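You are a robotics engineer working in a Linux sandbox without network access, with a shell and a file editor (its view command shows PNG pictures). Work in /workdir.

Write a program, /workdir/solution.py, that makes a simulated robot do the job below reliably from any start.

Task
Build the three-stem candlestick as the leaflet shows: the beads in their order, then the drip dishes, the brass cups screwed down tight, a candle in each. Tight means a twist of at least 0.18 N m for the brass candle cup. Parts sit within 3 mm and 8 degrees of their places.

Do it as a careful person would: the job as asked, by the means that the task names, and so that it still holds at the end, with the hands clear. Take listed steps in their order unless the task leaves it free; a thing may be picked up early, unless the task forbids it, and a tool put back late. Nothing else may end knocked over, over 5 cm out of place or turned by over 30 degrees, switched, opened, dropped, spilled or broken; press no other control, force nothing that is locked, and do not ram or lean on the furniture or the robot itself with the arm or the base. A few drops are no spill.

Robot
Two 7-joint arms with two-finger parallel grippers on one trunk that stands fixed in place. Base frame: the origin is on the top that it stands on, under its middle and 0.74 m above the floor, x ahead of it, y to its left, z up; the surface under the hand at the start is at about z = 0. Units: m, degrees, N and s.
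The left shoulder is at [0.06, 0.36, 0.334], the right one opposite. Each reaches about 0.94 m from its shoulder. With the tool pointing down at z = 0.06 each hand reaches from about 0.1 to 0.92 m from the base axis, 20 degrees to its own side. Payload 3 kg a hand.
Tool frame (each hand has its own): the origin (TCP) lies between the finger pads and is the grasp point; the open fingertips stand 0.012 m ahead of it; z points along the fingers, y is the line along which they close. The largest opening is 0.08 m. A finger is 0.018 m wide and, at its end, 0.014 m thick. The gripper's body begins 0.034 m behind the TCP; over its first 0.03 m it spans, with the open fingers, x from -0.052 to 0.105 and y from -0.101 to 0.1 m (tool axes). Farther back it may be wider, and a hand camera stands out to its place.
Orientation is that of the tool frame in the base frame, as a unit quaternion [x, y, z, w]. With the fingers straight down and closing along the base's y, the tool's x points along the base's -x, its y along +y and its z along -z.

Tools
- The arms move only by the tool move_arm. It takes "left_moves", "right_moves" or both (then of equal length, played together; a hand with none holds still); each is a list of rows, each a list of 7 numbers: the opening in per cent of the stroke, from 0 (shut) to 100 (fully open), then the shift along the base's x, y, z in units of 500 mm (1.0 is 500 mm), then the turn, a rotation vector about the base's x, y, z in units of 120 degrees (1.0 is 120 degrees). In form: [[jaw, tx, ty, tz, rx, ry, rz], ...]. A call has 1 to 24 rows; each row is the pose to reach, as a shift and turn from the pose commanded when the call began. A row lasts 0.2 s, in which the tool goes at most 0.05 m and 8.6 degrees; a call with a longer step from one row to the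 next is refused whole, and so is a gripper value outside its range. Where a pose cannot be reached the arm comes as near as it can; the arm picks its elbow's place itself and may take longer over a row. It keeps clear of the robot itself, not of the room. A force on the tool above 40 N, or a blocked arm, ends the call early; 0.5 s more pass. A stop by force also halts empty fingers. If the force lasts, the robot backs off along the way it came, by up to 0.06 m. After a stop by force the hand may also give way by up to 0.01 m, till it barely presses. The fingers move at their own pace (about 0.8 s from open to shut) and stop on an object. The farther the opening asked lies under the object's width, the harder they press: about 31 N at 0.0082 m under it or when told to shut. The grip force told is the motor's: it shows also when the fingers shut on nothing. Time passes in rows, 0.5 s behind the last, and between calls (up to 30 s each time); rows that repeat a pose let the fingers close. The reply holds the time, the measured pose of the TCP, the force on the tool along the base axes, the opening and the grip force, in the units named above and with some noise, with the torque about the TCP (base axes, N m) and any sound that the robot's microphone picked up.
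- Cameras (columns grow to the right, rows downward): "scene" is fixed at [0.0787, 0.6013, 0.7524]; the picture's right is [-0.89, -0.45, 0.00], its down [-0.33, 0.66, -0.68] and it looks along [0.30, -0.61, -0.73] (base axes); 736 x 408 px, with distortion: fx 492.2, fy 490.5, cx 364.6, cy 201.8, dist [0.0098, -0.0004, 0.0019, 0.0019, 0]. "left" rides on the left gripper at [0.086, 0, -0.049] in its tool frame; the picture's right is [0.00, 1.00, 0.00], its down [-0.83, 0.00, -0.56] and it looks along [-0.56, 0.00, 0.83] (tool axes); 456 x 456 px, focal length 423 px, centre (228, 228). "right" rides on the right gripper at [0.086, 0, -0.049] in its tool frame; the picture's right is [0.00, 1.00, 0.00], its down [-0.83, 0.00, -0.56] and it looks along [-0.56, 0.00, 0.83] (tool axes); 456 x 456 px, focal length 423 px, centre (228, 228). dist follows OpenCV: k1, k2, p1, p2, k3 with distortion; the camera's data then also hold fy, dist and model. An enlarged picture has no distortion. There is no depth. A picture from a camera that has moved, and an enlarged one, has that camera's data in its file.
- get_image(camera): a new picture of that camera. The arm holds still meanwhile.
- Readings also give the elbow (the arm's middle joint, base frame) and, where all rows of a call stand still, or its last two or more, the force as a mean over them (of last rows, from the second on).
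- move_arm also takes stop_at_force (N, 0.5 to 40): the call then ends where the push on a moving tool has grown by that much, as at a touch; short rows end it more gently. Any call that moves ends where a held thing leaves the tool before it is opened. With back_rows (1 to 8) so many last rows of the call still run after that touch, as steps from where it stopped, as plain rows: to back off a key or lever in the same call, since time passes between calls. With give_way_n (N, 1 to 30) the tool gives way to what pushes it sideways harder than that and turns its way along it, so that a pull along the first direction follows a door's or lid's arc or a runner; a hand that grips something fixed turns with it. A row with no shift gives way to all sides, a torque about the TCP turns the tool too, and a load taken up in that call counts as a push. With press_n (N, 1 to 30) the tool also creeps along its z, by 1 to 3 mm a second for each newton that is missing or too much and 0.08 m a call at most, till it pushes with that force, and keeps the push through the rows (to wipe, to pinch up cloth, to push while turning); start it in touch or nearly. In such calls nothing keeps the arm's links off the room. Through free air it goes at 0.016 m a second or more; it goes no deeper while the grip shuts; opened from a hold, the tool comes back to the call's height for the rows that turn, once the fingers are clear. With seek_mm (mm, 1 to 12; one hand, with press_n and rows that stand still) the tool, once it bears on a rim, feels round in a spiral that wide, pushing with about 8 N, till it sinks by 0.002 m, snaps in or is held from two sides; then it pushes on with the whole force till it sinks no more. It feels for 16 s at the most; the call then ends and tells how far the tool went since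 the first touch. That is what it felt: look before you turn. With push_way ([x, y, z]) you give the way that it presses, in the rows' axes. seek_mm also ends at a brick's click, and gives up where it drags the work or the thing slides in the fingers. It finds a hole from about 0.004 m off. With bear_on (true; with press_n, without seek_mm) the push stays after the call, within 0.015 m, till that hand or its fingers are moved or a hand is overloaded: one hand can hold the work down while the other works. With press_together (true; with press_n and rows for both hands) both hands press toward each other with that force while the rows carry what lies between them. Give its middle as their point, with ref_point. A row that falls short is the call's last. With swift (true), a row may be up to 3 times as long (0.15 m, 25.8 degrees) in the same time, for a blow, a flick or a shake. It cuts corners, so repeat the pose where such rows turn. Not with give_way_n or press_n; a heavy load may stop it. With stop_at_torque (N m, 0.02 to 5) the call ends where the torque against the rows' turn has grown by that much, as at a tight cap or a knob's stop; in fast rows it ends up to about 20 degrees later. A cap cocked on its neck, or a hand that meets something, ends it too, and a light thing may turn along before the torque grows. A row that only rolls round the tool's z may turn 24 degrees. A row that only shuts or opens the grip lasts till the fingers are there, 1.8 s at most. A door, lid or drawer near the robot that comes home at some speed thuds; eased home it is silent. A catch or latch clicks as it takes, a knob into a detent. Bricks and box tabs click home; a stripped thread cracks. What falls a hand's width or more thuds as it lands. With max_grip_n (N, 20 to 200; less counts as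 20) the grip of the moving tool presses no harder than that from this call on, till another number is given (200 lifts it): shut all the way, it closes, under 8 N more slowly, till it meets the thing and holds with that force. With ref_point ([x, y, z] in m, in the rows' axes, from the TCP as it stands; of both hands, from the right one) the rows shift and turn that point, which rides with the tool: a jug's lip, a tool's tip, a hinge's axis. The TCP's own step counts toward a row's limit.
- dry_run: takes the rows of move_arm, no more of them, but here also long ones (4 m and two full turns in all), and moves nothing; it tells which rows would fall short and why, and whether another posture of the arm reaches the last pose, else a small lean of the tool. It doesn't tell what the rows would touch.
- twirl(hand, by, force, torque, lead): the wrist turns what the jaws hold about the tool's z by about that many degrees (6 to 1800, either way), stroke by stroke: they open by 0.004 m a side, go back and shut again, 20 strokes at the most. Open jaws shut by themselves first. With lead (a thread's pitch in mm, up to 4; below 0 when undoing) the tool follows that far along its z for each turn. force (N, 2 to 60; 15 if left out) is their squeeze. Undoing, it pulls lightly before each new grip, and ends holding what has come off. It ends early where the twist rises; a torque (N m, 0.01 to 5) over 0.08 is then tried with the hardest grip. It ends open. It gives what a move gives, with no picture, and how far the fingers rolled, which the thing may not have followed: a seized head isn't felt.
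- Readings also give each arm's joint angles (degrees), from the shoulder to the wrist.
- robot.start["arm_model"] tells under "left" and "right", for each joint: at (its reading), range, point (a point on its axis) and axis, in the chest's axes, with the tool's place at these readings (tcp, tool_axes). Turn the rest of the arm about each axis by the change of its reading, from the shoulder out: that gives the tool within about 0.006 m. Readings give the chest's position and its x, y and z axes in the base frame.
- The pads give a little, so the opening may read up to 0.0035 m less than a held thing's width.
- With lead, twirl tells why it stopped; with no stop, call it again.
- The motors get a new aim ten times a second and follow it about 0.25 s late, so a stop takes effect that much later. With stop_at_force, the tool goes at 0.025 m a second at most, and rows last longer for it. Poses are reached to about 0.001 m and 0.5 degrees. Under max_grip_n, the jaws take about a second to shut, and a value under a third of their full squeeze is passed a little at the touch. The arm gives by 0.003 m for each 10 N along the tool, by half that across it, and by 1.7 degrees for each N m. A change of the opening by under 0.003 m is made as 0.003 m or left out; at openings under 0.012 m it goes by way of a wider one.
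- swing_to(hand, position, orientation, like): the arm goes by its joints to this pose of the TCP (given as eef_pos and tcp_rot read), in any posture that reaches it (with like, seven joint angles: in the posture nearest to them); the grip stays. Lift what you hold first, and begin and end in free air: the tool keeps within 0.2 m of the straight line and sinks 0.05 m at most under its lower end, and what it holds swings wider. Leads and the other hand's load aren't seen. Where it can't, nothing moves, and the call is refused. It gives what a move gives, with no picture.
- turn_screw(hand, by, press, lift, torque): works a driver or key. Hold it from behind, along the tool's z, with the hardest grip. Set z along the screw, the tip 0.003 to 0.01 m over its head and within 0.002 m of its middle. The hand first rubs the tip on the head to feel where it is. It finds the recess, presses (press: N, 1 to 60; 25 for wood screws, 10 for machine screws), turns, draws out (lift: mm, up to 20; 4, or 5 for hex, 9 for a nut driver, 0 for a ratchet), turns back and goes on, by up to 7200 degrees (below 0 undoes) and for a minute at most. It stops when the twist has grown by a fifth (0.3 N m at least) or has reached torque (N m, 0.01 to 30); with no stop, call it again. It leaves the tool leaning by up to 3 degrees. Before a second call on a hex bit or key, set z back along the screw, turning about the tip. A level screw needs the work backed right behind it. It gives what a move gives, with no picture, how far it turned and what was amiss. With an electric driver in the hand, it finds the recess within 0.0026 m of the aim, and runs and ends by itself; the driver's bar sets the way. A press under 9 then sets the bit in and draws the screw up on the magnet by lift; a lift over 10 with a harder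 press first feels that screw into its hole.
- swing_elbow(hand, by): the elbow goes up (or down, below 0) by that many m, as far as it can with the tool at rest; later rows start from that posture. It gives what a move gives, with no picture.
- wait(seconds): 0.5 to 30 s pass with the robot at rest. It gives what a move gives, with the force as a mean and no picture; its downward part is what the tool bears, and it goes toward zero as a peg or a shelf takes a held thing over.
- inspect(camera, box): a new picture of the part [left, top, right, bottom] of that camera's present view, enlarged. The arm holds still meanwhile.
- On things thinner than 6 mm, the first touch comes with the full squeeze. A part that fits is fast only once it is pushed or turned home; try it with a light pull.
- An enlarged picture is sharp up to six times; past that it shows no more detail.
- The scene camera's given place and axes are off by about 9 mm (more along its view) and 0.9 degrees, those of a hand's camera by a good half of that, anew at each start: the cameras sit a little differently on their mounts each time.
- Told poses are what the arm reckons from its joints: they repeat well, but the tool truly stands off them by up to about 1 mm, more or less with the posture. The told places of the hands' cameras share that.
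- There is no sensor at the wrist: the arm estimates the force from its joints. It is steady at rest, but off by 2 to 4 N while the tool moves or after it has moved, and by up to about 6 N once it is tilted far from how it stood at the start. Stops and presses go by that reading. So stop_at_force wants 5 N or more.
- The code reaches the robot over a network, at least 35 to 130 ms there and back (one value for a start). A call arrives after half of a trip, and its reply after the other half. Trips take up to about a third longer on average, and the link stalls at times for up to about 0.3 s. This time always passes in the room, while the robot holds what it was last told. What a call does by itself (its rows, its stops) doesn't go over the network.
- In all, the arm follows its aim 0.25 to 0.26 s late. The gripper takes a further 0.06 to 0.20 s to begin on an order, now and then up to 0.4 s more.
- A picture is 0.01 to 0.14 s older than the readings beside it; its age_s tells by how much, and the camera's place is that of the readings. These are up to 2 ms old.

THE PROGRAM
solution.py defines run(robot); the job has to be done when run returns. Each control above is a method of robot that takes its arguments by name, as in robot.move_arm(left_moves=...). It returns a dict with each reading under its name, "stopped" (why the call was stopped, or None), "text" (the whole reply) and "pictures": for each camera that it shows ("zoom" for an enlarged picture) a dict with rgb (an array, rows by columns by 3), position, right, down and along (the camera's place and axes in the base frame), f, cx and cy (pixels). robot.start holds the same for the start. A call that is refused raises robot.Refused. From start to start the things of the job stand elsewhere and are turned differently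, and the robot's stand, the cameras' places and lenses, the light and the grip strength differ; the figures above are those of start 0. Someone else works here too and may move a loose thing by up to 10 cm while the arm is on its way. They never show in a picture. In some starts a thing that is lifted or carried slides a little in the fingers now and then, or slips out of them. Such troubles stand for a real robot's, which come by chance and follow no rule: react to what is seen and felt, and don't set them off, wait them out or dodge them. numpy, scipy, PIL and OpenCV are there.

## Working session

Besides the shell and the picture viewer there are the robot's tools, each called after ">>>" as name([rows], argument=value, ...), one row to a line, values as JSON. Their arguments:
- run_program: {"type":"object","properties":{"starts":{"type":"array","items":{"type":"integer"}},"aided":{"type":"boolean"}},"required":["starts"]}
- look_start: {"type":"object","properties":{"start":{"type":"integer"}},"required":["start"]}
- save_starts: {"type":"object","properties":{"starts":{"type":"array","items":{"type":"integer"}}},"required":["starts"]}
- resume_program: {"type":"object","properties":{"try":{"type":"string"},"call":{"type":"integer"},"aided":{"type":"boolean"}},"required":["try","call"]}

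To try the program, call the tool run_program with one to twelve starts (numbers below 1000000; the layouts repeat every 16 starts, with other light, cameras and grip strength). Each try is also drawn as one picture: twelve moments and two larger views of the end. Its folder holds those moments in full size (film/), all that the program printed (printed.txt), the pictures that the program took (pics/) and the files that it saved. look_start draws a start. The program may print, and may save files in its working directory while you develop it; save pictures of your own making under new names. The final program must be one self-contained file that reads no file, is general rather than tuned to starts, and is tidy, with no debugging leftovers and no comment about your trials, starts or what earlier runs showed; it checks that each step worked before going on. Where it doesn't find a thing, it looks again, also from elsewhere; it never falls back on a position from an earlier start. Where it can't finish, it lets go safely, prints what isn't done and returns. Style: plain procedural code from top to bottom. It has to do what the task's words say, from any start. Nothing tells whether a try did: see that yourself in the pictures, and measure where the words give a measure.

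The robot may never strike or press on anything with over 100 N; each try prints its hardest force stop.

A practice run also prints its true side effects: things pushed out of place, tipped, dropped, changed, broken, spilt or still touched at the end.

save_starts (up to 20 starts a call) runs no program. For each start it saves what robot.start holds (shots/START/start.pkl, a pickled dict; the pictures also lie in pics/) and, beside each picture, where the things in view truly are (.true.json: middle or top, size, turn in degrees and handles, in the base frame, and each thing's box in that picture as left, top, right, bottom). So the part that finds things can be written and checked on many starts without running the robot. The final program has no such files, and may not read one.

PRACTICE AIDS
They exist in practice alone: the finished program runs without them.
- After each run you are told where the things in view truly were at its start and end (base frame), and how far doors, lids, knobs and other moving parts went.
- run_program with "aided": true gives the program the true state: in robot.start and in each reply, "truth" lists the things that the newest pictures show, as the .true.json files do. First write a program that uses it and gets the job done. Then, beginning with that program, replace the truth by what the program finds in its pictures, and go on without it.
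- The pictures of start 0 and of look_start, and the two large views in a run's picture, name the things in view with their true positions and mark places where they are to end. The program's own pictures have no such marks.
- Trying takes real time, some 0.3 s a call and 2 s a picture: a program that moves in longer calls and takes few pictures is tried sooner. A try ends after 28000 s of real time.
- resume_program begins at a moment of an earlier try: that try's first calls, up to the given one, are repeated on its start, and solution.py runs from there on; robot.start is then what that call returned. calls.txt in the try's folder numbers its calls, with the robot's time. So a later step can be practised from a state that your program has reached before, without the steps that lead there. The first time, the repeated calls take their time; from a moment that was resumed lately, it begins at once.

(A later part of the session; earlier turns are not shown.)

```bash
cd /workdir && grep -l " pull" runs/064_*/notes.txt; awk '{t=$1; gsub(/[\[\]]/,"",t)} t+0>1280 && t+0<1680' runs/064_start108/notes.txt | grep -v "off truth\|crown" | cut -c1-200; grep -A3 "twirl" runs/064_start108/notes.txt | grep -v truth | cut -c1-160 | sed -n 1,60p; grep -h " seek " runs/06[34]_*/notes.txt | cut -c1-140 | sed -E 's/^ *\[[0-9.]+\] //' | cut -c1-100 | sort | uniq -c
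```

```text
runs/064_start106/notes.txt
   [1288.2] twirl [0.3848, -0.1409, 0.1404] fingers rolled: 322.0
   [1288.2]      truth [0.384, -0.141, 0.131] -21.0 0
   [1300.4] seated cup [-0.2, -1.0, -2.0] 0.0485 0.6064
   [1300.4] == advance cup 2 call 817
   [1300.4] plan cup [0.244, 0.0787, 0.0254] [0.8477, 0.5304, 0.0] right -78.0 0.0006 0.1209 None
   [1335.7] last look cup [1.6, -2.3, -0.0] 0.091 0.7087
   [1341.9] grip 0.0275 [0.5, 0.1, -0.2]
   [1341.9]      truth in hand [0.3, 0.6, -0.6] tilt 90 expected 89.9339
   [1350.2]      truth in hand [0.4, 0.7, -1.1] tilt 90 expected 89.9738
   [1356.4] set down None [0.5, -0.0, 0.2]
   [1357.5] NEWPOS 837 brass candle cup [0.392, 0.169, 0.026] -71.0 90
   [1358.9] == advance cup 2 call 838
   [1363.0] end -0.5476 0.49709999561309814 0.02800000086426735
   [1363.0] study right cup [0.3926, 0.1678, 0.0254] [0.9412, 0.3377, 0.0] 0.7448 False
   [1370.8] end -0.5499 0.5192000269889832 0.029999999329447746
   [1370.8] end 0.5515 0.09189999848604202 0.33239999413490295
   [1370.8] study right cup [0.3925, 0.1682, 0.0254] [0.9344, 0.3563, -0.0] 0.7559 True
   [1370.8] plan cup [0.3925, 0.1682, 0.0254] [0.9344, 0.3563, -0.0] right -48.0 0.0 1.7955 None
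   [1382.3] last look cup [0.5, -0.7, -0.0] 0.8491 0.348
   [1388.7] grip 0.0275 [0.2, 0.0, 0.1]
   [1388.7]      truth in hand [1.0, 0.9, 0.1] tilt 90 expected 90.0863
   [1401.5]      truth in hand [-0.7, -0.5, -0.0] tilt 8 expected 7.6525
   [1407.8] set down None [-0.4, -0.1, -0.3]
   [1408.8] NEWPOS 867 brass candle cup [0.453, 0.168, 0.029] 9.0 0
   [1410.3] == advance cup 2 call 868
   [1413.9] end 0.9109 0.05490000173449516 0.6065000295639038
   [1413.9] study right cup [0.4519, 0.1677, 0.0308] [0.1505, 0.0375, 0.9879] 0.6267 False
   [1419.6] end 0.8476 0.050200000405311584 0.546500027179718
   [1419.6] end 0.8702 0.0771000012755394 0.7056000232696533
   [1419.6] study right cup [0.4532, 0.1685, 0.029] [0.0, 0.0, 1.0] 0.5487 True
   [1419.6] plan cup [0.4532, 0.1685, 0.029] [0.0, 0.0, 1.0] right 0.0 0.0 2.0127 2
   [1427.3] last look cup [-0.2, -1.4, -0.0] 0.9059 0.6641
   [1433.5] grip 0.0277 [0.4, 0.2, -0.4]
   [1433.5]      truth in hand [-1.0, 1.4, 0.0] tilt 0 expected 0.3241
   [1444.5]      truth in hand [-0.8, -0.1, 0.9] tilt 0 expected 0.2291
   [1449.7] sink 0.0049 stopped in row 16 (right hand): the force on the tool changed by as much as was asked; the commanded pose now lies on the row's line, as far along as the tool got [-0.4, 1.3, -
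   [1449.7] put on cup [0.1, 0.3, 3.1] 0.008
   [1449.7]      truth [0.383, 0.04, 0.136] 104.0 0
   [1518.0] twirl [0.3826, 0.0398, 0.1424] fingers rolled: 920.0
   [1518.0]      truth [0.383, 0.04, 0.132] 102.0 0
   [1565.9] twirl [0.3829, 0.0393, 0.1413] fingers rolled: 364.0
   [1565.9]      truth [0.383, 0.04, 0.131] 89.0 0
   [1577.5] seated cup [0.5, 1.9, -5.1] 0.0027 0.5647
[1577.5] *** cup for stem 3: the cup part does not sit on its stem as it should
   [1577.5] == recover cup 2 call 915
   [1588.5] seated cup [0.2, 0.9, -3.1] 0.0234 0.5638
   [1588.5] == advance cup 1 call 928
   [1588.5] plan cup [0.3247, 0.2526, 0.0254] [-0.9613, -0.2756, 0.0] right -42.0 0.0 1.0159 None
   [1591.4] ENDS right [0.03, 0.03] [0.02, 0.03] 0.008
   [1598.8] last look cup [-0.2, 0.6, -0.0] 0.5419 0.3317
   [1605.1] grip 0.0278 [-0.0, -0.2, -0.2]
   [1605.1]      truth in hand [0.3, -0.7, -0.6] tilt 90 expected 89.7933
   [1617.9]      truth in hand [-1.3, -0.6, -0.2] tilt 2 expected 2.2322
   [1624.2] set down None [0.4, 0.1, -0.4]
   [1625.3] NEWPOS 951 brass candle cup [0.412, 0.169, 0.029] -52.0 0
   [1626.7] == advance cup 1 call 952
   [1630.0] end 0.871 0.07670000195503235 0.6007999777793884
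   [1630.0] study right cup [0.4114, 0.1681, 0.029] [0.0, 0.0, 1.0] 0.6051 False
   [1635.6] end 0.8469 0.06390000134706497 0.5651000142097473
   [1635.6] end 0.8704 0.06629999727010727 0.7121000289916992
   [1635.6] study right cup [0.4113, 0.1689, 0.029] [0.0, 0.0, 1.0] 0.5735 True
   [1635.6] plan cup [0.4113, 0.1689, 0.029] [0.0, 0.0, 1.0] right 0.0 0.0 2.0247 1
   [1643.4] last look cup [0.5, -2.0, -0.0] 0.1228 0.6895
   [1649.6] grip 0.0274 [-0.4, -0.3, 0.1]
   [1649.6]      truth in hand [-0.9, 0.9, 0.0] tilt 0 expected 0.324
   [1660.6]      truth in hand [-1.4, -0.7, 0.8] tilt 1 expected 0.1621
   [1665.6] sink 0.0059 stopped in row 15 (right hand): the force on the tool changed by as much as was asked; the commanded pose now lies on the row's line, as far along as the tool got [-1.1, 1.4, 1
   [1671.7] seek stopped in row 2 (right hand): it sank and bears again, or is held from two sides; the commanded pose is now the measured one [0.3837, -0.0509, 0.1652]
   [1671.7] put on cup [-0.3, 0.4, 2.2] 0.008
   [1671.7]      truth [0.383, -0.05, 0.155] 50.0 0
   [1250.2] twirl [0.3843, -0.1404, 0.1417] fingers rolled: 950.0
strokes: 6
   [1288.2] twirl [0.3848, -0.1409, 0.1404] fingers rolled: 322.0
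strokes: 4
stopped: the twist at the wrist rose to the torque asked for
--
   [1518.0] twirl [0.3826, 0.0398, 0.1424] fingers rolled: 920.0
strokes: 6
   [1565.9] twirl [0.3829, 0.0393, 0.1413] fingers rolled: 364.0
strokes: 5
stopped: the twist at the wrist rose to the torque asked for
--
   [1741.0] twirl [0.3837, -0.0511, 0.1609] fingers rolled: 940.0
strokes: 6
   [1791.3] twirl [0.3825, -0.0507, 0.1593] fingers rolled: 492.0
strokes: 5
stopped: the twist at the wrist rose to the torque asked for
      1 seek None [0.334, -0.0018, 0.1425]
      1 seek None [0.3872, 0.0385, 0.1466]
      4 seek stopped in row 2 (left hand): it sank and bears again, or is held from two sides; the commanded
      1 seek stopped in row 2 (left hand): the force on the tool passed its limit at 40 N (the readings are 
      9 seek stopped in row 2 (right hand): it sank and bears again, or is held from two sides; the commande
      2 seek stopped in row 2 (right hand): the force on the tool passed its limit at 40 N (the readings are
```

```bash
cd /workdir; ls; wc -l src/*.py solution.py
```

```text
dev
pics
runs
shots
solution.py
src
start0
view
    29 src/a_head.py
    22 src/b_const.py
    47 src/b_kinds.py
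   145 src/c_geom.py
   144 src/d_coll.py
    44 src/d_stand.py
   205 src/e_move.py
   107 src/f_view.py
   125 src/g_fit.py
   166 src/h_find.py
   239 src/i_parts.py
   282 src/j_plan.py
   283 src/k_act.py
   198 src/l_job.py
  2011 solution.py
  4047 total
```

```bash
cd /workdir; cat src/k_act.py
```

```text
# ------------------------------------------------------------------ handling

def checked(stopped, doing):
    if stopped:
        raise Setback(f"stopped while {doing}: {stopped}")


def can_slide(hand, T):
    return "fall short" not in call("dry_run", **rows_through(hand, line(tool_pose(hand), T, 0.01)))["text"]


def go_near(hand, options, offset):
    """Travel to the offset pose of the best option that can be got to; return that option's pose."""
    for _, T, q in options[:8]:
        world["tried"][hand].append(T)
        near, reached = inverse(hand, offset(T)[None], [q])
        if reached[0] and travel(hand, near[0]):
            checked(slide(hand, offset(T)), "closing in")
            if is_at(hand, offset(T)) and can_slide(hand, T):
                return T
    raise Setback(f"the {hand} arm found no way")


def last_look(hand, part):
    """See that the part is still there, and where exactly; return how far it is from where it was expected."""
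    view = close_up(steady_picture(hand), part["centre"], 0.06 if part["kind"] == "candle" else 0.045)
    doubt(part)
    if view:
        guesses, give = around(part["centre"], 0.012, 0.006), (0.02, 0.02, 1e-4, 0.1)
        centre, axis, score = fit(part["kind"], [view], guesses, part["axis"], give, (5, 2.5, 1.2, 0.8))
        note("last look", part["kind"], centre - part["centre"], angle_between(axis, part["axis"]), score)
        truth_of(part["kind"], centre)
        if score > 0.08 and np.linalg.norm(centre - part["centre"]) < 0.012 and angle_between(axis, part["axis"]) < 15:
            return centre - part["centre"]
    raise Setback(f"the {part['kind']} part is not where it was")


def reach_for(hand, part, opening, options):
    """Bring the open hand down to the part by one of the options; return the tool's pose."""
    take_turn(hand)
    set_jaws(hand, opening)
    T = go_near(hand, options, lambda T: backed(T, APPROACH))
    T = shifted(T, last_look(hand, part))
    checked(slide(hand, backed(T, APPROACH - 0.005)), "lining up")
    checked(slide(hand, T, 0.003, stop_at_force=8), "reaching for a part")
    if not is_at(hand, T):
        raise Setback(f"the hand did not get down to the {part['kind']} part")
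    return T


def drag(hand, part, options):
    T, slack = reach_for(hand, part, FULL_OPENING, options), 0.015
    pull = T[:3, 1] * np.sign(T[:3, 1] @ (T[:3, 3] - part["centre"]))
    slide(hand, shifted(T, (DRAG + slack) * pull), 0.004, stop_at_force=8)
    part["centre"] = part["centre"] + max((tool_pose(hand) - T)[:3, 3] @ pull - slack, 0) * pull
    checked(slide(hand, shifted(backed(tool_pose(hand), APPROACH), -slack * pull), 0.01), "drawing back")


def grasp(hand, part, grip, options):
    name, shape = part["kind"], KINDS[part["kind"]]
    opening = open_width(name, grip)
    narrowest = min(2 * shape["radius"], shape["height"] if abs(grip[1, 2]) > 0.3 else 1)
    T = reach_for(hand, part, opening, options)
    set_jaws(hand, 0, max_grip_n=HANDLING_GRIP)
    note("grip", grip_width(hand), (np.linalg.inv(T) @ tool_pose(hand)[:, 3])[:3])
    if not narrowest - 0.005 < grip_width(hand) < opening - JAW_PLAY + 0.003:
        set_jaws(hand, opening)
        raise Setback(f"the fingers did not close on the {name} part as they should")
    short_by = (np.linalg.inv(tool_pose(hand)) @ T)[:3, 3] * (1, 0, 1)
    world["held"], world["last taken"] = {"hand": hand, "part": part, "grip": shifted(grip, short_by)}, part
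    truth_in_hand()


def is_held():
    held = world["held"]
    return bool(held) and grip_width(held["hand"]) > 0.008


def check_grip():
    if not is_held():
        raise Setback("the part has left the fingers")


def lift(hand, way, distance=APPROACH):
    checked(slide(hand, way(tool_pose(hand), distance), 0.01), "lifting a part")
    check_grip()


def part_with():
    """From here on the part is not being carried; it is taken to be where the fingers have it now."""
    held, world["held"] = world["held"], None
    place = tool_pose(held["hand"]) @ held["grip"]
    held["part"].update(centre=place[:3, 3], axis=place[:3, 2])


def let_go(hand):
    if world["held"]:
        part_with()
    set_jaws(hand, grip_width(hand) + JAW_PLAY)
    checked(slide(hand, backed(tool_pose(hand), APPROACH), 0.012), "drawing back")


def set_down(hand, options):
    T = go_near(hand, options, lambda T: backed(T, APPROACH))
    truth_in_hand()
    checked(slide(hand, backed(T, MOST_SLIDE), 0.004, stop_at_force=8), "lowering a part")
    for _ in range(2):
        stopped = slide(hand, raised(T, -0.001), 0.0015, stop_at_force=5)
        note("set down", stopped, tool_pose(hand)[:3, 3] - T[:3, 3])
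        if not stopped or is_at(hand, T):
            break
    check_grip()
    let_go(hand)


# ----------------------------------------------------------- work on a stem

def sight_dish(wide, places, give):
    """The middle of an upright dish at about one of the places, and how plainly it shows."""
    view = crop(wide, places[0], 0.045)
    return fit("dish", [view], places, UP, (*give, 0.02), (8, 4, 2, 1.2))[::2] if view else (places[0], -1)


def shows_dish(wide, stem):
    return sight_dish(wide, [seat("dish", stem)], (0.008, 0.008, 0.002))[1] > least_score("dish")


def line_up(hand, stem):
    """Look at the stem; return the tool's pose with the held part's foot on the stem's top."""
    held, wide = world["held"], steady_picture(hand)
    seen = sight_crown(wide, stem, 0.012)
    truth_in_hand()
    if not seen or (held["part"]["kind"] == "cup" and not shows_dish(wide, stem)):
        raise Setback("the stem is not as it was left")
    top = seen[0] + (KINDS["cup"]["height"] / 2 if crown(stem)[0] == "cup" else 0) * UP
    now = tool_pose(hand) @ held["grip"]
    upright = pose(top + KINDS[held["part"]["kind"]]["height"] / 2 * UP, upright_to(now[:3, 2]).T @ now[:3, :3])
    return upright @ np.linalg.inv(held["grip"])


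def sink(hand, height):
    """Lower the held part until it bears, or the tool is down at that height."""
    T = tool_pose(hand)
    slide(hand, raised(T, height - T[2, 3]), 0.0025, stop_at_force=7)
    note("sink", tool_pose(hand)[2, 3] - height, world["readings"]["stopped"], world["readings"][hand + "_wrist_force"])
    check_grip()


def feel_in(hand):
    """Feel round for the hole; tell whether the part went into it."""
    stopped = move(hand, np.array([tool_pose(hand)] * 2), press_n=8, seek_mm=6, push_way=[0, 0, -1])
    note("seek", stopped, tool_pose(hand)[:3, 3])
    check_grip()
    return "sank" in (stopped or "")


def roll(hand, degrees, **options):
    T = tool_pose(hand)
    turns = np.linspace(0, degrees, int(np.ceil(abs(degrees) / 16)) + 1)[1:]
    return move(hand, np.array([T @ pose(rotation=turn(UP, by)) for by in turns]), **options)


def enter(hand, name, touching, way_down):
    """Bring the part down from the tool's height at which it touches; tell whether it went on, or in."""
    def depth():
        return touching - tool_pose(hand)[2, 3]

    lowest = touching - way_down - 0.006 * (name == "candle")
    sink(hand, lowest)
    if name == "cup":
        return depth() < 0.0065 and (depth() > 0.0022 or feel_in(hand))
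    if depth() < 0.009 and feel_in(hand):
        sink(hand, lowest)
        return name == "candle" or depth() > 0.009
    return depth() > 0.009


def is_caught(hand, stem):
    """Pull lightly at the held cup: it is on the thread unless it comes freely and the dish is seen to stay behind."""
    T = tool_pose(hand)
    before, _ = sight_dish(steady_picture(hand), [seat("dish", stem)], (0.008, 0.008, 0.002))
    resists = slide(hand, raised(T, LIGHT_PULL), 0.0015, stop_at_force=9)
    check_grip()
    note("pull", resists, tool_pose(hand)[:3, 3] - T[:3, 3])
    if not resists:
        after, score = sight_dish(steady_picture(hand), [before, before + LIGHT_PULL * UP], (2e-4, 2e-4, 0.004))
        note("pull", before - seat("dish", stem), _, after - before, score)
        if score > least_score("dish") and after[2] - before[2] < LIGHT_PULL / 4:
            return False
    slide(hand, T, 0.0015, stop_at_force=7)
    return True


def put_on(hand, stem, options):
    """Bring the held part over the stem and down on it as far as it has to go."""
    name, grip = world["held"]["part"]["kind"], world["held"]["grip"]
    foot = crown(stem)[1] + (KINDS["cup"]["height"] / 2 if name == "candle" else 0)
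    way_down = foot + KINDS[name]["height"] / 2 - release_height(name, stem, grip)
    go_near(hand, options, lambda T: raised(T, way_down + HOVER_GAP))
    for _ in range(2):
        T = line_up(hand, stem)
        checked(slide(hand, raised(T, MOST_SLIDE), 0.01), "nearing the stem")
        if enter(hand, name, T[2, 3], way_down) or (name == "cup" and is_caught(hand, stem)):
            note("put on", name, T[:3, 3] - tool_pose(hand)[:3, 3], way_down)
            truth_near(name)
            return
        checked(slide(hand, raised(T, HOVER_GAP), 0.01), "lifting a part")
    raise Setback(f"the {name} part did not go onto its stem")


def screw_down(hand):
    """Run the cup down until it bears on the dish and the twist has risen to TIGHT."""
    for by, torque in ((1500, TIGHT), (800, TIGHT), (120, TIGHT - 0.05)):
        stopped = call("twirl", hand=hand, by=by, force=60, torque=torque, lead=PITCH / MM)["stopped"]
        world["opening"][hand] = grip_width(hand)
        note("twirl", tool_pose(hand)[:3, 3], world["readings"]["text"][world["readings"]["text"].find("fingers rolled"):])
        truth_near("cup"); truth_near("base")
        if stopped:
            break
    world["tight"] = "rose to the torque asked" in (stopped or "")


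def unscrew(hand):
    """Undo a cup that has got tight before it was home, and keep hold of it."""
    world["tight"] = False
    for _ in range(3):
        stopped = call("twirl", hand=hand, by=-1000, force=60, lead=-PITCH / MM)["stopped"]
        note("untwirl", tool_pose(hand)[:3, 3], world["readings"]["text"][world["readings"]["text"].find("fingers rolled"):])
        if stopped:
            break


def rise_on_stem(hand, name, stem):
    """How far above its seat a part of that kind stands upright on the stem; None if it doesn't."""
    place, views, tilt_give = seat(name, stem), [], 0.01 if name == "cup" else 0.1
    guesses = np.concatenate([around(place + rise * UP, 0.004, 0.004) for rise in (0, 0.006, 0.012, 0.02)])
    for count in range(5):
        wide = look_at(hand, place, 0.21, unlike(views)) if count else steady_picture(hand)
        view = wide and close_up(wide, place, 0.06 if name == "candle" else 0.045)
        views += [view] if view else []
        if view and len(views) > 1:
            centre, axis, score = fit(name, views[-2:], guesses, UP, (0.008, 0.008, 0.02, tilt_give), (4, 2, 1.2, 0.8))
            note("seated", name, centre - place, angle_between(axis, UP), score)
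            truth_of(name, centre)
            in_line = np.linalg.norm((centre - place)[:2]) < 0.008 and angle_between(axis, UP) < 7
            if in_line and score > least_score(name) + 0.15:
                return centre[2] - place[2]
    return None


def is_home(name, rise):
    return rise is not None and -2 * SEATED < rise < SEATED and (name != "cup" or world["tight"])


def confirm(hand, name, stem):
    if name == "cup":
        locate_stand(hand, stem)
    if not is_home(name, rise_on_stem(hand, name, stem)):
        raise Setback(f"the {name} part does not sit on its stem as it should")


def review(hand, stem):
    """Dishes and candles sit loosely; if one is no longer on top of its stem, its step is due again."""
    stack = world["stacks"][stem]
    if stack and stack[-1] in ("dish", "candle") and rise_on_stem(hand, stack[-1], stem) is None:
        print(f"the {stack.pop()} has come off stem {stem + 1}")


def mount(hand, stem, options):
    name, grip = world["held"]["part"]["kind"], world["held"]["grip"]
    put_on(hand, stem, options)
    if name == "cup":
        part_with()
        checked(roll(hand, FIRST_TURN, press_n=3, max_grip_n=200), "starting the thread")
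        too_high = (tool_pose(hand) @ grip)[2, 3] - seat(name, stem)[2] - THREAD_LENGTH
        if too_high > 0.002:
            set_jaws(hand, grip_width(hand) + JAW_PLAY / 2)
            checked(slide(hand, raised(tool_pose(hand), -too_high), 0.002, stop_at_force=8), "taking a deeper hold")
        screw_down(hand)
    let_go(hand)
    confirm(hand, name, stem)
```

```bash
cd /workdir; cat src/a_head.py src/b_const.py src/b_kinds.py src/l_job.py; cat src/e_move.py
```

```text
"""Build the three-stem candlestick: beads, drip dishes, screwed-on cups, candles.

The hand cameras are calibrated and the table is surveyed.  Every part is then
measured by fitting its shape to enlarged pictures, stood upright if need be,
put on its stem and checked.  Lengths are in metres; poses are 4 x 4 matrices
in the base frame.
"""
import heapq

import cv2
import numpy as np
from scipy.optimize import least_squares
from scipy.spatial.transform import Rotation

HANDS = ("left", "right")
OTHER = {"left": "right", "right": "left"}
UP = np.array([0.0, 0.0, 1.0])
MM = 0.001

world = {}  # the robot, its last readings and all that has been measured


class Setback(Exception):
    """A step did not work out; the scene has to be looked at afresh."""


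class Refusal(Setback):
    """The robot would not carry out a call."""


FULL_OPENING = 0.08
FAR_ENOUGH = 0.03   # gaps beyond this count as free
SWING_ROOM = 0.02   # room kept while the arm swings
READY = (0, -35, 0, 135, 0, 80, 0)    # joint angles, degrees
PARKED = (0, -80, 0, 120, 0, 80, 0)
CAMERA_MOUNT = np.array([[0, -0.829, -0.5592, 0.086], [1, 0, 0, 0], [0, -0.5592, 0.829, -0.049], [0, 0, 0, 1]])

BOARD_HALF = (0.14, 0.32, 0.012)
# Places on the table's left half, from the board's middle, about which a stray part is looked for.
OUTSKIRTS = np.array([(-0.32, 0.14, 0), (0.26, 0.3, 0), (0.22, 0.56, 0), (-0.03, 0.56, 0), (-0.28, 0.6, 0)])
LEAFLET_HALF_WIDTH = 0.21
STAND_HALF = (0.04, 0.118, 0.042)
TIPS = np.array([(0, -0.09, 0.122), (0, 0, 0.14), (0, 0.09, 0.122)])  # the stems' tops, from the stand's middle
RACK_HALF = (0.021, 0.025, 0.028)  # the candles' rack, round each candle
PITCH = 0.00125     # of the stems' thread
THREAD_LENGTH = 0.005
SEATED = 0.0025     # a part is home within this of its seat
HANDLING_GRIP = 25  # N
TIGHT = 0.25        # N m, with a margin over what is asked
MOST_MOVES, MOST_SETBACKS = 24, 8  # in one step
MOST_REPEATS = 8    # of steps that have come undone


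def kind(colour, outline, circles, rounding=1, either_way=False, shown_from=-100):
    """A round part: its outline (radius, height) and the circles on it that show, in mm from its middle.

    A circle is (radius, height, end it is seen from, least cosine between that end and the line of sight).
    """
    if either_way:
        top = outline[-1][1]
        circles = circles + [(6.2, top, 1, 0.25), (4.7, top - 1.5, 1, 0.6)]
        circles += [(r, -z, -end, least) for r, z, end, least in circles]
        outline = [(r, -z) for r, z in outline[::-1] if z] + outline
    outline, circles = np.array(outline) * MM, np.reshape(circles, (-1, 4)) * (MM, MM, 1, 1)
    return {"outline": outline, "circles": circles, "colour": colour, "either way": either_way,
            "radius": outline[:, 0].max(), "height": np.ptp(outline[:, 1]), "rounding": rounding * MM,
            "shown from": shown_from * MM}


KINDS = {
    "green": kind("green", [(18, 0), (17.9, 5), (16.5, 11.5), (13.2, 17)], [(13.3, 17, 1, 0.1)], 5, True),
    "blue": kind("blue", [(20.9, 0), (20.2, 4), (18.6, 8), (15.6, 12), (10.6, 16)], [], 12, True),
    "purple": kind("purple", [(22, 0), (21.5, 4.2), (12.1, 16)], [(12.1, 16, 1, 0.1)], 12, True),
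    "yellow": kind("yellow", [(15, 0), (15, 13), (13, 15)], [(13.4, 15, 1, 0.1)], 2, True),
    "orange": kind("orange", [(25, 0), (24.5, 4.6), (21, 8.6), (16, 11)], [], 8, True),
    "dish": kind("white", [(17.5, -8), (22.5, -5), (27, -0.6), (27, 8)],
                 [(27, 8, 1, 0.1), (24, 8, 1, 0.1), (4.5, -3.2, 1, 0.55), (5.5, -8, -1, 0.2)], 2),
    "cup": kind("yellow", [(13, -17), (13.4, -16), (13.4, 15.5), (12.9, 17)],
                [(11.5, 17, 1, 0.15), (12.9, 17, 1, 0.15), (5, -17, -1, 0.2), (13, -17, -1, 0.15)]),
    "candle": kind("red", [(9.8, -41), (9.8, 28), (7.8, 35), (2.5, 41)], [], 2, shown_from=-17),
    "tip": kind("yellow", [(4, -19.7), (4, -1), (3, 0)], [(3, 0, 1, 0.1)]),
}

# Typical colours as (log red/green, log blue/green).
COLOURS = {
    "green": [(-0.24, -0.3)], "blue": [(-0.24, 0.36)], "purple": [(0.38, 0.34)], "red": [(1.1, -0.17)],
    "orange": [(0.55, -0.72), (0.8, -1.05)], "yellow": [(0.08, -0.68), (0.22, -0.95), (0.42, -1.4)],
    "plain": [(0.0, -0.03), (0.1, -0.2), (0.17, -0.32), (0.32, -0.2), (0.29, -0.47)],
}

# The leaflet's steps, as (part, stem).
JOB = [("green", 0), ("green", 2), ("purple", 1), ("blue", 0), ("blue", 2), ("yellow", 1), ("orange", 1)]
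JOB += [(name, stem) for name in ("dish", "cup", "candle") for stem in (0, 2, 1)]
SUNK = {"dish": 0.010, "cup": 0.020}  # how far the next part reaches down into these
RESTING_TILTS = {"candle": (90,), "cup": (75, 90, 105), "yellow": (75, 90), "dish": (20, 40, 65, 90, 130, 155)}
GRIP_OFF_MIDDLE = {"dish": 0.004, "cup": 0.006, "candle": 0.0125}
GRIP_LEEWAY = {"cup": 0.017, "yellow": 0.012}  # how far from their middles these straight parts can be held
RIGHTS_ITSELF = {"dish": 86, "candle": 1}  # from tilts under this, in degrees, a part drops upright


# ------------------------------------------------------------------- the job

def get_bearings():
    """Find the stand, calibrate both cameras on it, and survey the table."""
    world["room"] = room_about(pose((0.3, 0, 0)), pose((0.46, 0, 0)), 0.6) + [box(pose((0.4, 0, 0)), (0.25, 0.6, 0.14))]
    for hand in HANDS:
        x, _, z = tool_pose(hand)[:3, 3]
        checked(slide(hand, shifted(tool_pose(hand), (min(0.45 - x, 0), 0, max(0.32 - z, 0))), 0.03), "drawing back")
    take_turn("left")
    locate_stand("left")
    views = survey("left")
    measure_room(views)
    calibrate("left")
    measure_room(views)
    note_parts(views)
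    take_turn("right")
    calibrate("right")
    study_new_parts()
    world["rack"] = [box(pose(part["centre"] * (1, 1, 0), world["floors"][1]["pose"][:3, :3]), RACK_HALF)
                     for part in world["parts"] if part["kind"] == "candle" and part["axis"][2] > 0.9]


def next_move(name, stem):
    """The part to take next, and its plan: one of that kind if any can be got at, else one that is in the way."""
    wanted = [part for part in world["parts"] if part["kind"] == name]
    wanted.sort(key=lambda part: (-round(part["axis"][2], 1), np.linalg.norm(part["centre"] - on_stem(stem, 0))))
    choices = []
    for part in wanted:
        plan = plan_for(part, stem)
        if plan:
            note("plan", name, part["centre"], part["axis"], plan["hand"], slant_of(plan["grip"]) if "grip" in plan else "drag", plan.get("grip", np.eye(4))[1, 2], plan["cost"], plan.get("stem"))
            choices.append((plan["cost"] + 5 * (not part["sure"]), part, plan))
            if choices[-1][0] < 4:
                break
    _, part, plan = min(choices, key=lambda choice: choice[0], default=(None, None, None))
    pick_cost = plan["picks"][0][0] if plan else np.inf
    if pick_cost > EASY:
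        for hemmed_in in [part] if plan else wanted:
            part, plan = plan_clearing(hemmed_in, stem, pick_cost) or (part, plan)
    if not plan:
        for part in wanted:
            doubt(part)
        raise Setback(f"no {name} part is to be found within reach")
    return part, plan


def advance(name, stem):
    """Bring a part of that kind one move nearer to its stem; tell whether it is home."""
    study_new_parts()
    search(name)
    part, plan = next_move(name, stem)
    if "grip" not in plan:
        drag(plan["hand"], part, plan["picks"])
        return False
    grasp(plan["hand"], part, plan["grip"], plan["picks"])
    lift(plan["hand"], raised if part["kind"] == "candle" else backed)
    if "stem" in plan:
        mount(plan["hand"], stem, plan["goals"])
    else:
        set_down(plan["hand"], plan["goals"])
    return "stem" in plan


def get_clear(hand):
    """Bring the hand, with what it still holds, clear of what it was working on."""
    call("wait", seconds=1)
    if world["held"] and not is_held():
        part_with()
    if not world["held"] and world["opening"][hand] == 0:
        set_jaws(hand, grip_width(hand) + JAW_PLAY)
    held = world["held"]
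    shapes = world["floors"] + things(held and held["part"])
    if tool_clearance(tool_pose(hand)[None], carried_balls(hand), shapes)[0] < SWING_ROOM:
        slide(hand, (raised if held else backed)(tool_pose(hand), OFF_STEM), 0.008)


def put_down(hand):
    """Put what the hand still holds on a free spot."""
    if world["held"]:
        part, grip = world["held"]["part"], world["held"]["grip"]
        spots = free_spots(part, HANDS)
        set_down(hand, stand_ups(hand, part, grip, spots) or set_downs(hand, part, grip, lying_lean(grip), spots))


def finish(name, stem, rise):
    """Take hold of a part that is on its stem but not home; screw it down, or take it off to start afresh."""
    part, grip = world["last taken"], grip_for(name, 0)
    part.update(centre=seat(name, stem) + rise * UP, axis=UP)
    options = {hand: picks(hand, part, grip) for hand in HANDS}
    hand = min(HANDS, key=lambda hand: options[hand][0][0] if options[hand] else np.inf)
    grasp(hand, part, grip, options[hand])
    if name != "cup" or world["tight"]:
        if name == "cup":
            unscrew(hand)
        lift(hand, raised, OFF_STEM)
        mount(hand, stem, mountings(hand, part, grip, stem))
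    else:
        part_with()
        screw_down(hand)
        let_go(hand)
        confirm(hand, name, stem)


def recover(name, stem):
    """After a setback, look at everything afresh; tell whether the part is home after all."""
    hand = world["working hand"]
    get_clear(hand)
    take_turn(hand)
    locate_stand(hand, stem)
    rise = rise_on_stem(hand, name, stem) if world["last taken"] and not world["held"] else None
    if rise is None:
        world["tight"] = False
        put_down(hand)
        review(hand, stem)
        note_parts(survey(hand))
    elif not is_home(name, rise):
        finish(name, stem, rise)
    return rise is not None


def do_step(name, stem):
    """Work on a step of the leaflet until it is done, or an earlier one is due again; tell whether it came to that."""
    world.update({"tight": False, "last taken": None, "setbacks": 0, "tried": {hand: [] for hand in HANDS}})
    action = advance
    for _ in range(MOST_MOVES):
        try:
            if action(name, stem):
                forget(world["last taken"])
                world["stacks"][stem].append(name)
            if steps_left()[:1] != [(name, stem)]:
                return True
            action = advance
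        except Setback as setback:
            print(f"{name} for stem {stem + 1}: {setback}")
            action = recover
            world["setbacks"] += 1
            if world["setbacks"] > MOST_SETBACKS:
                break
    return False


def look_over():
    for stem in range(3):
        review(world["working hand"], stem)


def build():
    for _ in range(len(JOB) + MOST_REPEATS):
        if not steps_left():
            persist(look_over)
        if not steps_left() or not do_step(*steps_left()[0]):
            return


def withdraw():
    """Put down whatever is still held, and leave both hands well clear of the work."""
    hand = world["working hand"]
    get_clear(hand)
    put_down(hand)
    take_turn(hand)
    if not travel(hand, np.radians(READY)):
        raise Setback(f"the {hand} arm found no way")


def let_go_here():
    """Lower the held part straight down until it bears, and leave it there."""
    hand = world["working hand"]
    slide(hand, raised(tool_pose(hand), -tool_pose(hand)[2, 3]), 0.005, stop_at_force=6)
    let_go(hand)


def persist(action):
    """Try something up to three times; tell whether it worked."""
    for _ in range(3):
        try:
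            action()
            return True
        except Setback as setback:
            print(setback)
    return False


def run(robot):
    world.update({
        "robot": robot, "readings": robot.start, "arms": {hand: read_arm(robot.start, hand) for hand in HANDS},
        "working hand": "left", "held": None, "opening": dict.fromkeys(HANDS, FULL_OPENING),
        "trail": {hand: [] for hand in HANDS}, "mount error": dict.fromkeys(HANDS, np.eye(4)),
        "floors": [box(pose((0, 0, -0.5)), (3, 3, 0.5))], "rack": [], "parts": [],
        "stand": None, "stacks": [[], [], []],
    })
    if persist(get_bearings):
        build()
    if not persist(withdraw) and is_held():
        persist(let_go_here)
    for name, stem in steps_left():
        print(f"not done: {name} on stem {stem + 1}")

# -------------------------------------------------------------------- motion

def call(control, **arguments):
    """Use a control of the robot and keep its readings."""
    try:
        reply = getattr(world["robot"], control)(**arguments)
    except world["robot"].Refused as reason:
        raise Refusal(f"{control} was refused: {reason}") from None
    if "t" in reply:
        world["readings"] = reply
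    return reply


def tool_pose(hand):
    readings = world["readings"]
    return pose(readings[hand + "_eef_pos"], Rotation.from_quat(readings[hand + "_tcp_rot"]).as_matrix())


def posture(hand):
    return np.radians(world["readings"][hand + "_joint angles"])


def grip_width(hand):
    return world["readings"][hand + "_grip_width"]


def rows_through(hand, poses):
    now = tool_pose(hand)
    jaw = 100 * world["opening"][hand] / FULL_OPENING
    twists = Rotation.from_matrix(poses[:, :3, :3] @ now[:3, :3].T).as_rotvec(degrees=True)
    rows = np.column_stack([np.full(len(poses), jaw), (poses[:, :3, 3] - now[:3, 3]) / 0.5, twists / 120])
    return {hand + "_moves": rows.tolist()}


def move(hand, poses, **options):
    """Take the tool through the poses, one a row; tell why the move stopped, if it did."""
    return call("move_arm", **rows_through(hand, poses), **options)["stopped"]


def is_at(hand, T, within=0.0035):
    return np.linalg.norm((tool_pose(hand) - T)[:3, 3]) < within


def line(start, end, step):
    shift = end[:3, 3] - start[:3, 3]
    twist = Rotation.from_matrix(end[:3, :3] @ start[:3, :3].T).as_rotvec()
    count = int(np.clip(np.ceil(max(np.linalg.norm(shift) / step, np.linalg.norm(twist) / 0.1)), 1, 24))
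    return np.array([pose(start[:3, 3] + t * shift, Rotation.from_rotvec(t * twist).as_matrix() @ start[:3, :3])
                     for t in np.arange(1, count + 1) / count])


def slide(hand, T, step=0.02, **options):
    return move(hand, line(tool_pose(hand), T, step), **options)


def set_jaws(hand, opening, **options):
    world["opening"][hand] = float(np.clip(opening, 0, FULL_OPENING))
    slide(hand, tool_pose(hand), **options)


def carried_balls(hand):
    held = world["held"]
    load = [part_balls(held["part"]["kind"], held["grip"])] if held and held["hand"] == hand else []
    return gripper_balls(grip_width(hand)) + load


def path_gaps(hand, start, end, shapes):
    """Tool places, and the gaps of hand and of arm to the shapes, while the joints go straight from start to end."""
    t = np.linspace(0, 1, 4 + int(np.abs(end - start).sum() / 0.06))
    path = start + t[:, None] * (end - start)
    T = forward(hand, path)[0]
    gaps = hand_clearance(T, carried_balls(hand), shapes), clearance(link_balls(hand, path), shapes)
    return T[:, :3, 3], np.column_stack(gaps)


def leg_is_clear(leg, route_ends, room):
    """A way may be as narrow as the ends of the whole route are, but has to widen away from them."""
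    places, gaps = leg
    for place, gap in route_ends:
        away = np.linalg.norm(places - place[0], axis=1)[:, None]
        room = np.minimum(room, np.minimum(np.maximum(gap[0], 0), gap[0] + 0.4 * away) + 0.1 * away - 0.002)
    return (gaps >= room).all()


def waypoints(hand, start, goal):
    """Postures to travel by: the latest ones, some about the ends and the middle, some drawn in to the shoulder."""
    ends = np.array([start, (start + goal) / 2, goal])
    poses = forward(hand, ends)[0]
    outward = unit((poses[:, :3, 3] - world["arms"][hand]["point"][0]) * (1, 1, 0))
    offsets = [raised(poses, rise) for rise in (0.03, 0.07, 0.13, 0.22)] + [backed(poses, 0.08)]
    offsets += [shifted(poses, by * (way + UP)) for way in (outward, (1.5, 0, 0)) for by in (0.04, 0.1)]
    clear_of_ends, reached = inverse(hand, np.concatenate(offsets), np.tile(ends, (len(offsets), 1)))
    drawn_in = [(q[0] + q[2], shoulder, 0, elbow, 0, np.radians(180) - shoulder - elbow, q[6])
                for q in ends for shoulder, elbow in np.radians([(-35, 135), (-25, 155), (-5, 140)])]
    return np.vstack([start, goal, *world["trail"][hand][-5:], clear_of_ends[reached], drawn_in])


def find_route(hand, goal, shapes, room):
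    """The quickest chain of postures that leads to the goal with that much room, or None."""
    nodes = waypoints(hand, posture(hand), goal)
    places = forward(hand, nodes)[0][:, :3, 3]
    seconds = 0.8 + np.degrees(np.abs(nodes[:, None] - nodes)).max(2) / 42
    seconds += 4 * np.linalg.norm(places[:, None] - places, axis=2)
    ends = [path_gaps(hand, q, q, shapes) for q in nodes[:2]]
    note("ENDS", hand, ends[0][1][0], ends[1][1][0], room) if min(ends[0][1].min(), ends[1][1].min()) < 0.003 or room < 0.015 else 0
    settled = {i for i, q in enumerate(nodes) if i > 1 and not leg_is_clear(path_gaps(hand, q, q, shapes), ends, room)}
    queue = [(0, 0, [0])]
    while queue:
        _, spent, chain = heapq.heappop(queue)
        last = chain[-1]
        if last in settled or (last and not leg_is_clear(path_gaps(hand, *nodes[chain[-2:]], shapes), ends, room)):
            continue
        if last == 1:
            return list(nodes[chain[1:]])
        settled.add(last)
        for other in set(range(len(nodes))) - settled:
            cost = spent + seconds[last, other]
            heapq.heappush(queue, (cost + (other != 1) * seconds[other, 1], cost, chain + [other]))
    return None


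def follow(hand, q):
    """Lead the tool, row by row, the way it would go if the joints went straight to the posture."""
    start = posture(hand)
    path = forward(hand, start + np.linspace(0, 1, 200)[:, None] * (q - start))[0]
    shifts = np.linalg.norm(np.diff(path[:, :3, 3], axis=0), axis=1)
    twists = Rotation.from_matrix(path[1:, :3, :3] @ np.swapaxes(path[:-1, :3, :3], 1, 2)).magnitude()
    progress = np.cumsum(np.maximum(shifts / (0.02 if world["held"] else 0.035), np.degrees(twists) / 6))
    marks = np.linspace(0, progress[-1], int(progress[-1]) + 2)[1:]
    path = path[1 + np.minimum(np.searchsorted(progress, marks), len(progress) - 1)]
    for first in range(0, len(path), 24):
        rows = path[first:first + 24]
        stopped = move(hand, rows)
        if stopped or not is_at(hand, rows[-1], 0.02):
            return stopped or "it fell short"
    elbow_now, elbow_wanted = forward(hand, [posture(hand), q])[1][:, 3, 2]
    if elbow_wanted - elbow_now > 0.03:
        call("swing_elbow", hand=hand, by=elbow_wanted - elbow_now)
    return None


def is_plain(places):
    """Whether a tool's way keeps near enough to the straight line for a swing."""
    astray = np.linalg.norm(np.cross(places - places[0], unit(places[-1] - places[0])), axis=1).max()
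    return astray < 0.16 and places[[0, -1], 2].min() - places[:, 2].min() < 0.04


def swing(hand, q):
    T = forward(hand, q)[0][0]
    try:
        return call("swing_to", hand=hand, position=T[:3, 3].tolist(), like=np.degrees(q).tolist(),
                    orientation=Rotation.from_matrix(T[:3, :3]).as_quat().tolist())["stopped"]
    except Refusal:
        return follow(hand, q)


def carry(hand, q):
    """Lead a held part gently to the posture, and swing only to set the elbow right where it has drifted."""
    start = posture(hand)
    for stage in np.linspace(start, q, 2 + int(np.abs(q - start)[:6].max() / 0.6))[1:]:
        stopped = follow(hand, stage) or (np.abs(stage - posture(hand)).max() > 0.15 and swing(hand, stage))
        if stopped:
            return stopped
    return None


def go_leg(hand, q, shapes):
    """Cross the roomy stretches of the joints' way freely; close to anything, or leaning back, go row by row."""
    places, to_robot = path_gaps(hand, posture(hand), q, robot_shapes(hand))
    to_things = path_gaps(hand, posture(hand), q, shapes)[1][:, 0]
    roomy = (to_robot.min(1) >= FAR_ENOUGH) & (to_things >= 0.75 * SWING_ROOM) & (places[:, 2].max() < 0.55)
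    way, cross = np.linspace(posture(hand), q, len(places)), carry if world["held"] else swing
    for first, end in np.flatnonzero(np.diff(roomy, prepend=False, append=False)).reshape(-1, 2):
        if end - first > 1 + len(way) / 5 and is_plain(places[first:end]):
            stopped = (first > 0 and follow(hand, way[first])) or cross(hand, way[end - 1])
            if stopped or end == len(way):
                return stopped
    return follow(hand, q)


def travel(hand, goal):
    """Bring the arm to a posture through free air; tell whether it got there."""
    held = world["held"]
    shapes = obstacles(hand, held and held["part"])
    route = find_route(hand, goal, shapes, SWING_ROOM) or find_route(hand, goal, shapes, SWING_ROOM / 2.5)
    for q in route or []:
        world["trail"][hand].append(posture(hand))
        stopped = go_leg(hand, q, shapes)
        if stopped:
            raise Setback(f"the {hand} arm was stopped on its way: {stopped}")
    return route is not None


def take_turn(hand):
    """Lean the other arm back, out of this one's way, and bring this one forward."""
    for side, wanted in ((OTHER[hand], PARKED), (hand, READY)):
        if (tool_pose(side)[2, 3] > 0.55) != (wanted is PARKED):
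            for stage in (READY, wanted):
                q = np.radians(stage)
                q[6] = np.clip(posture(side)[6], -2, 0.5)
                if np.abs(q - posture(side)).max() > 0.1 and not travel(side, q):
                    raise Setback(f"the {side} arm found no way")
    world["working hand"] = hand
```

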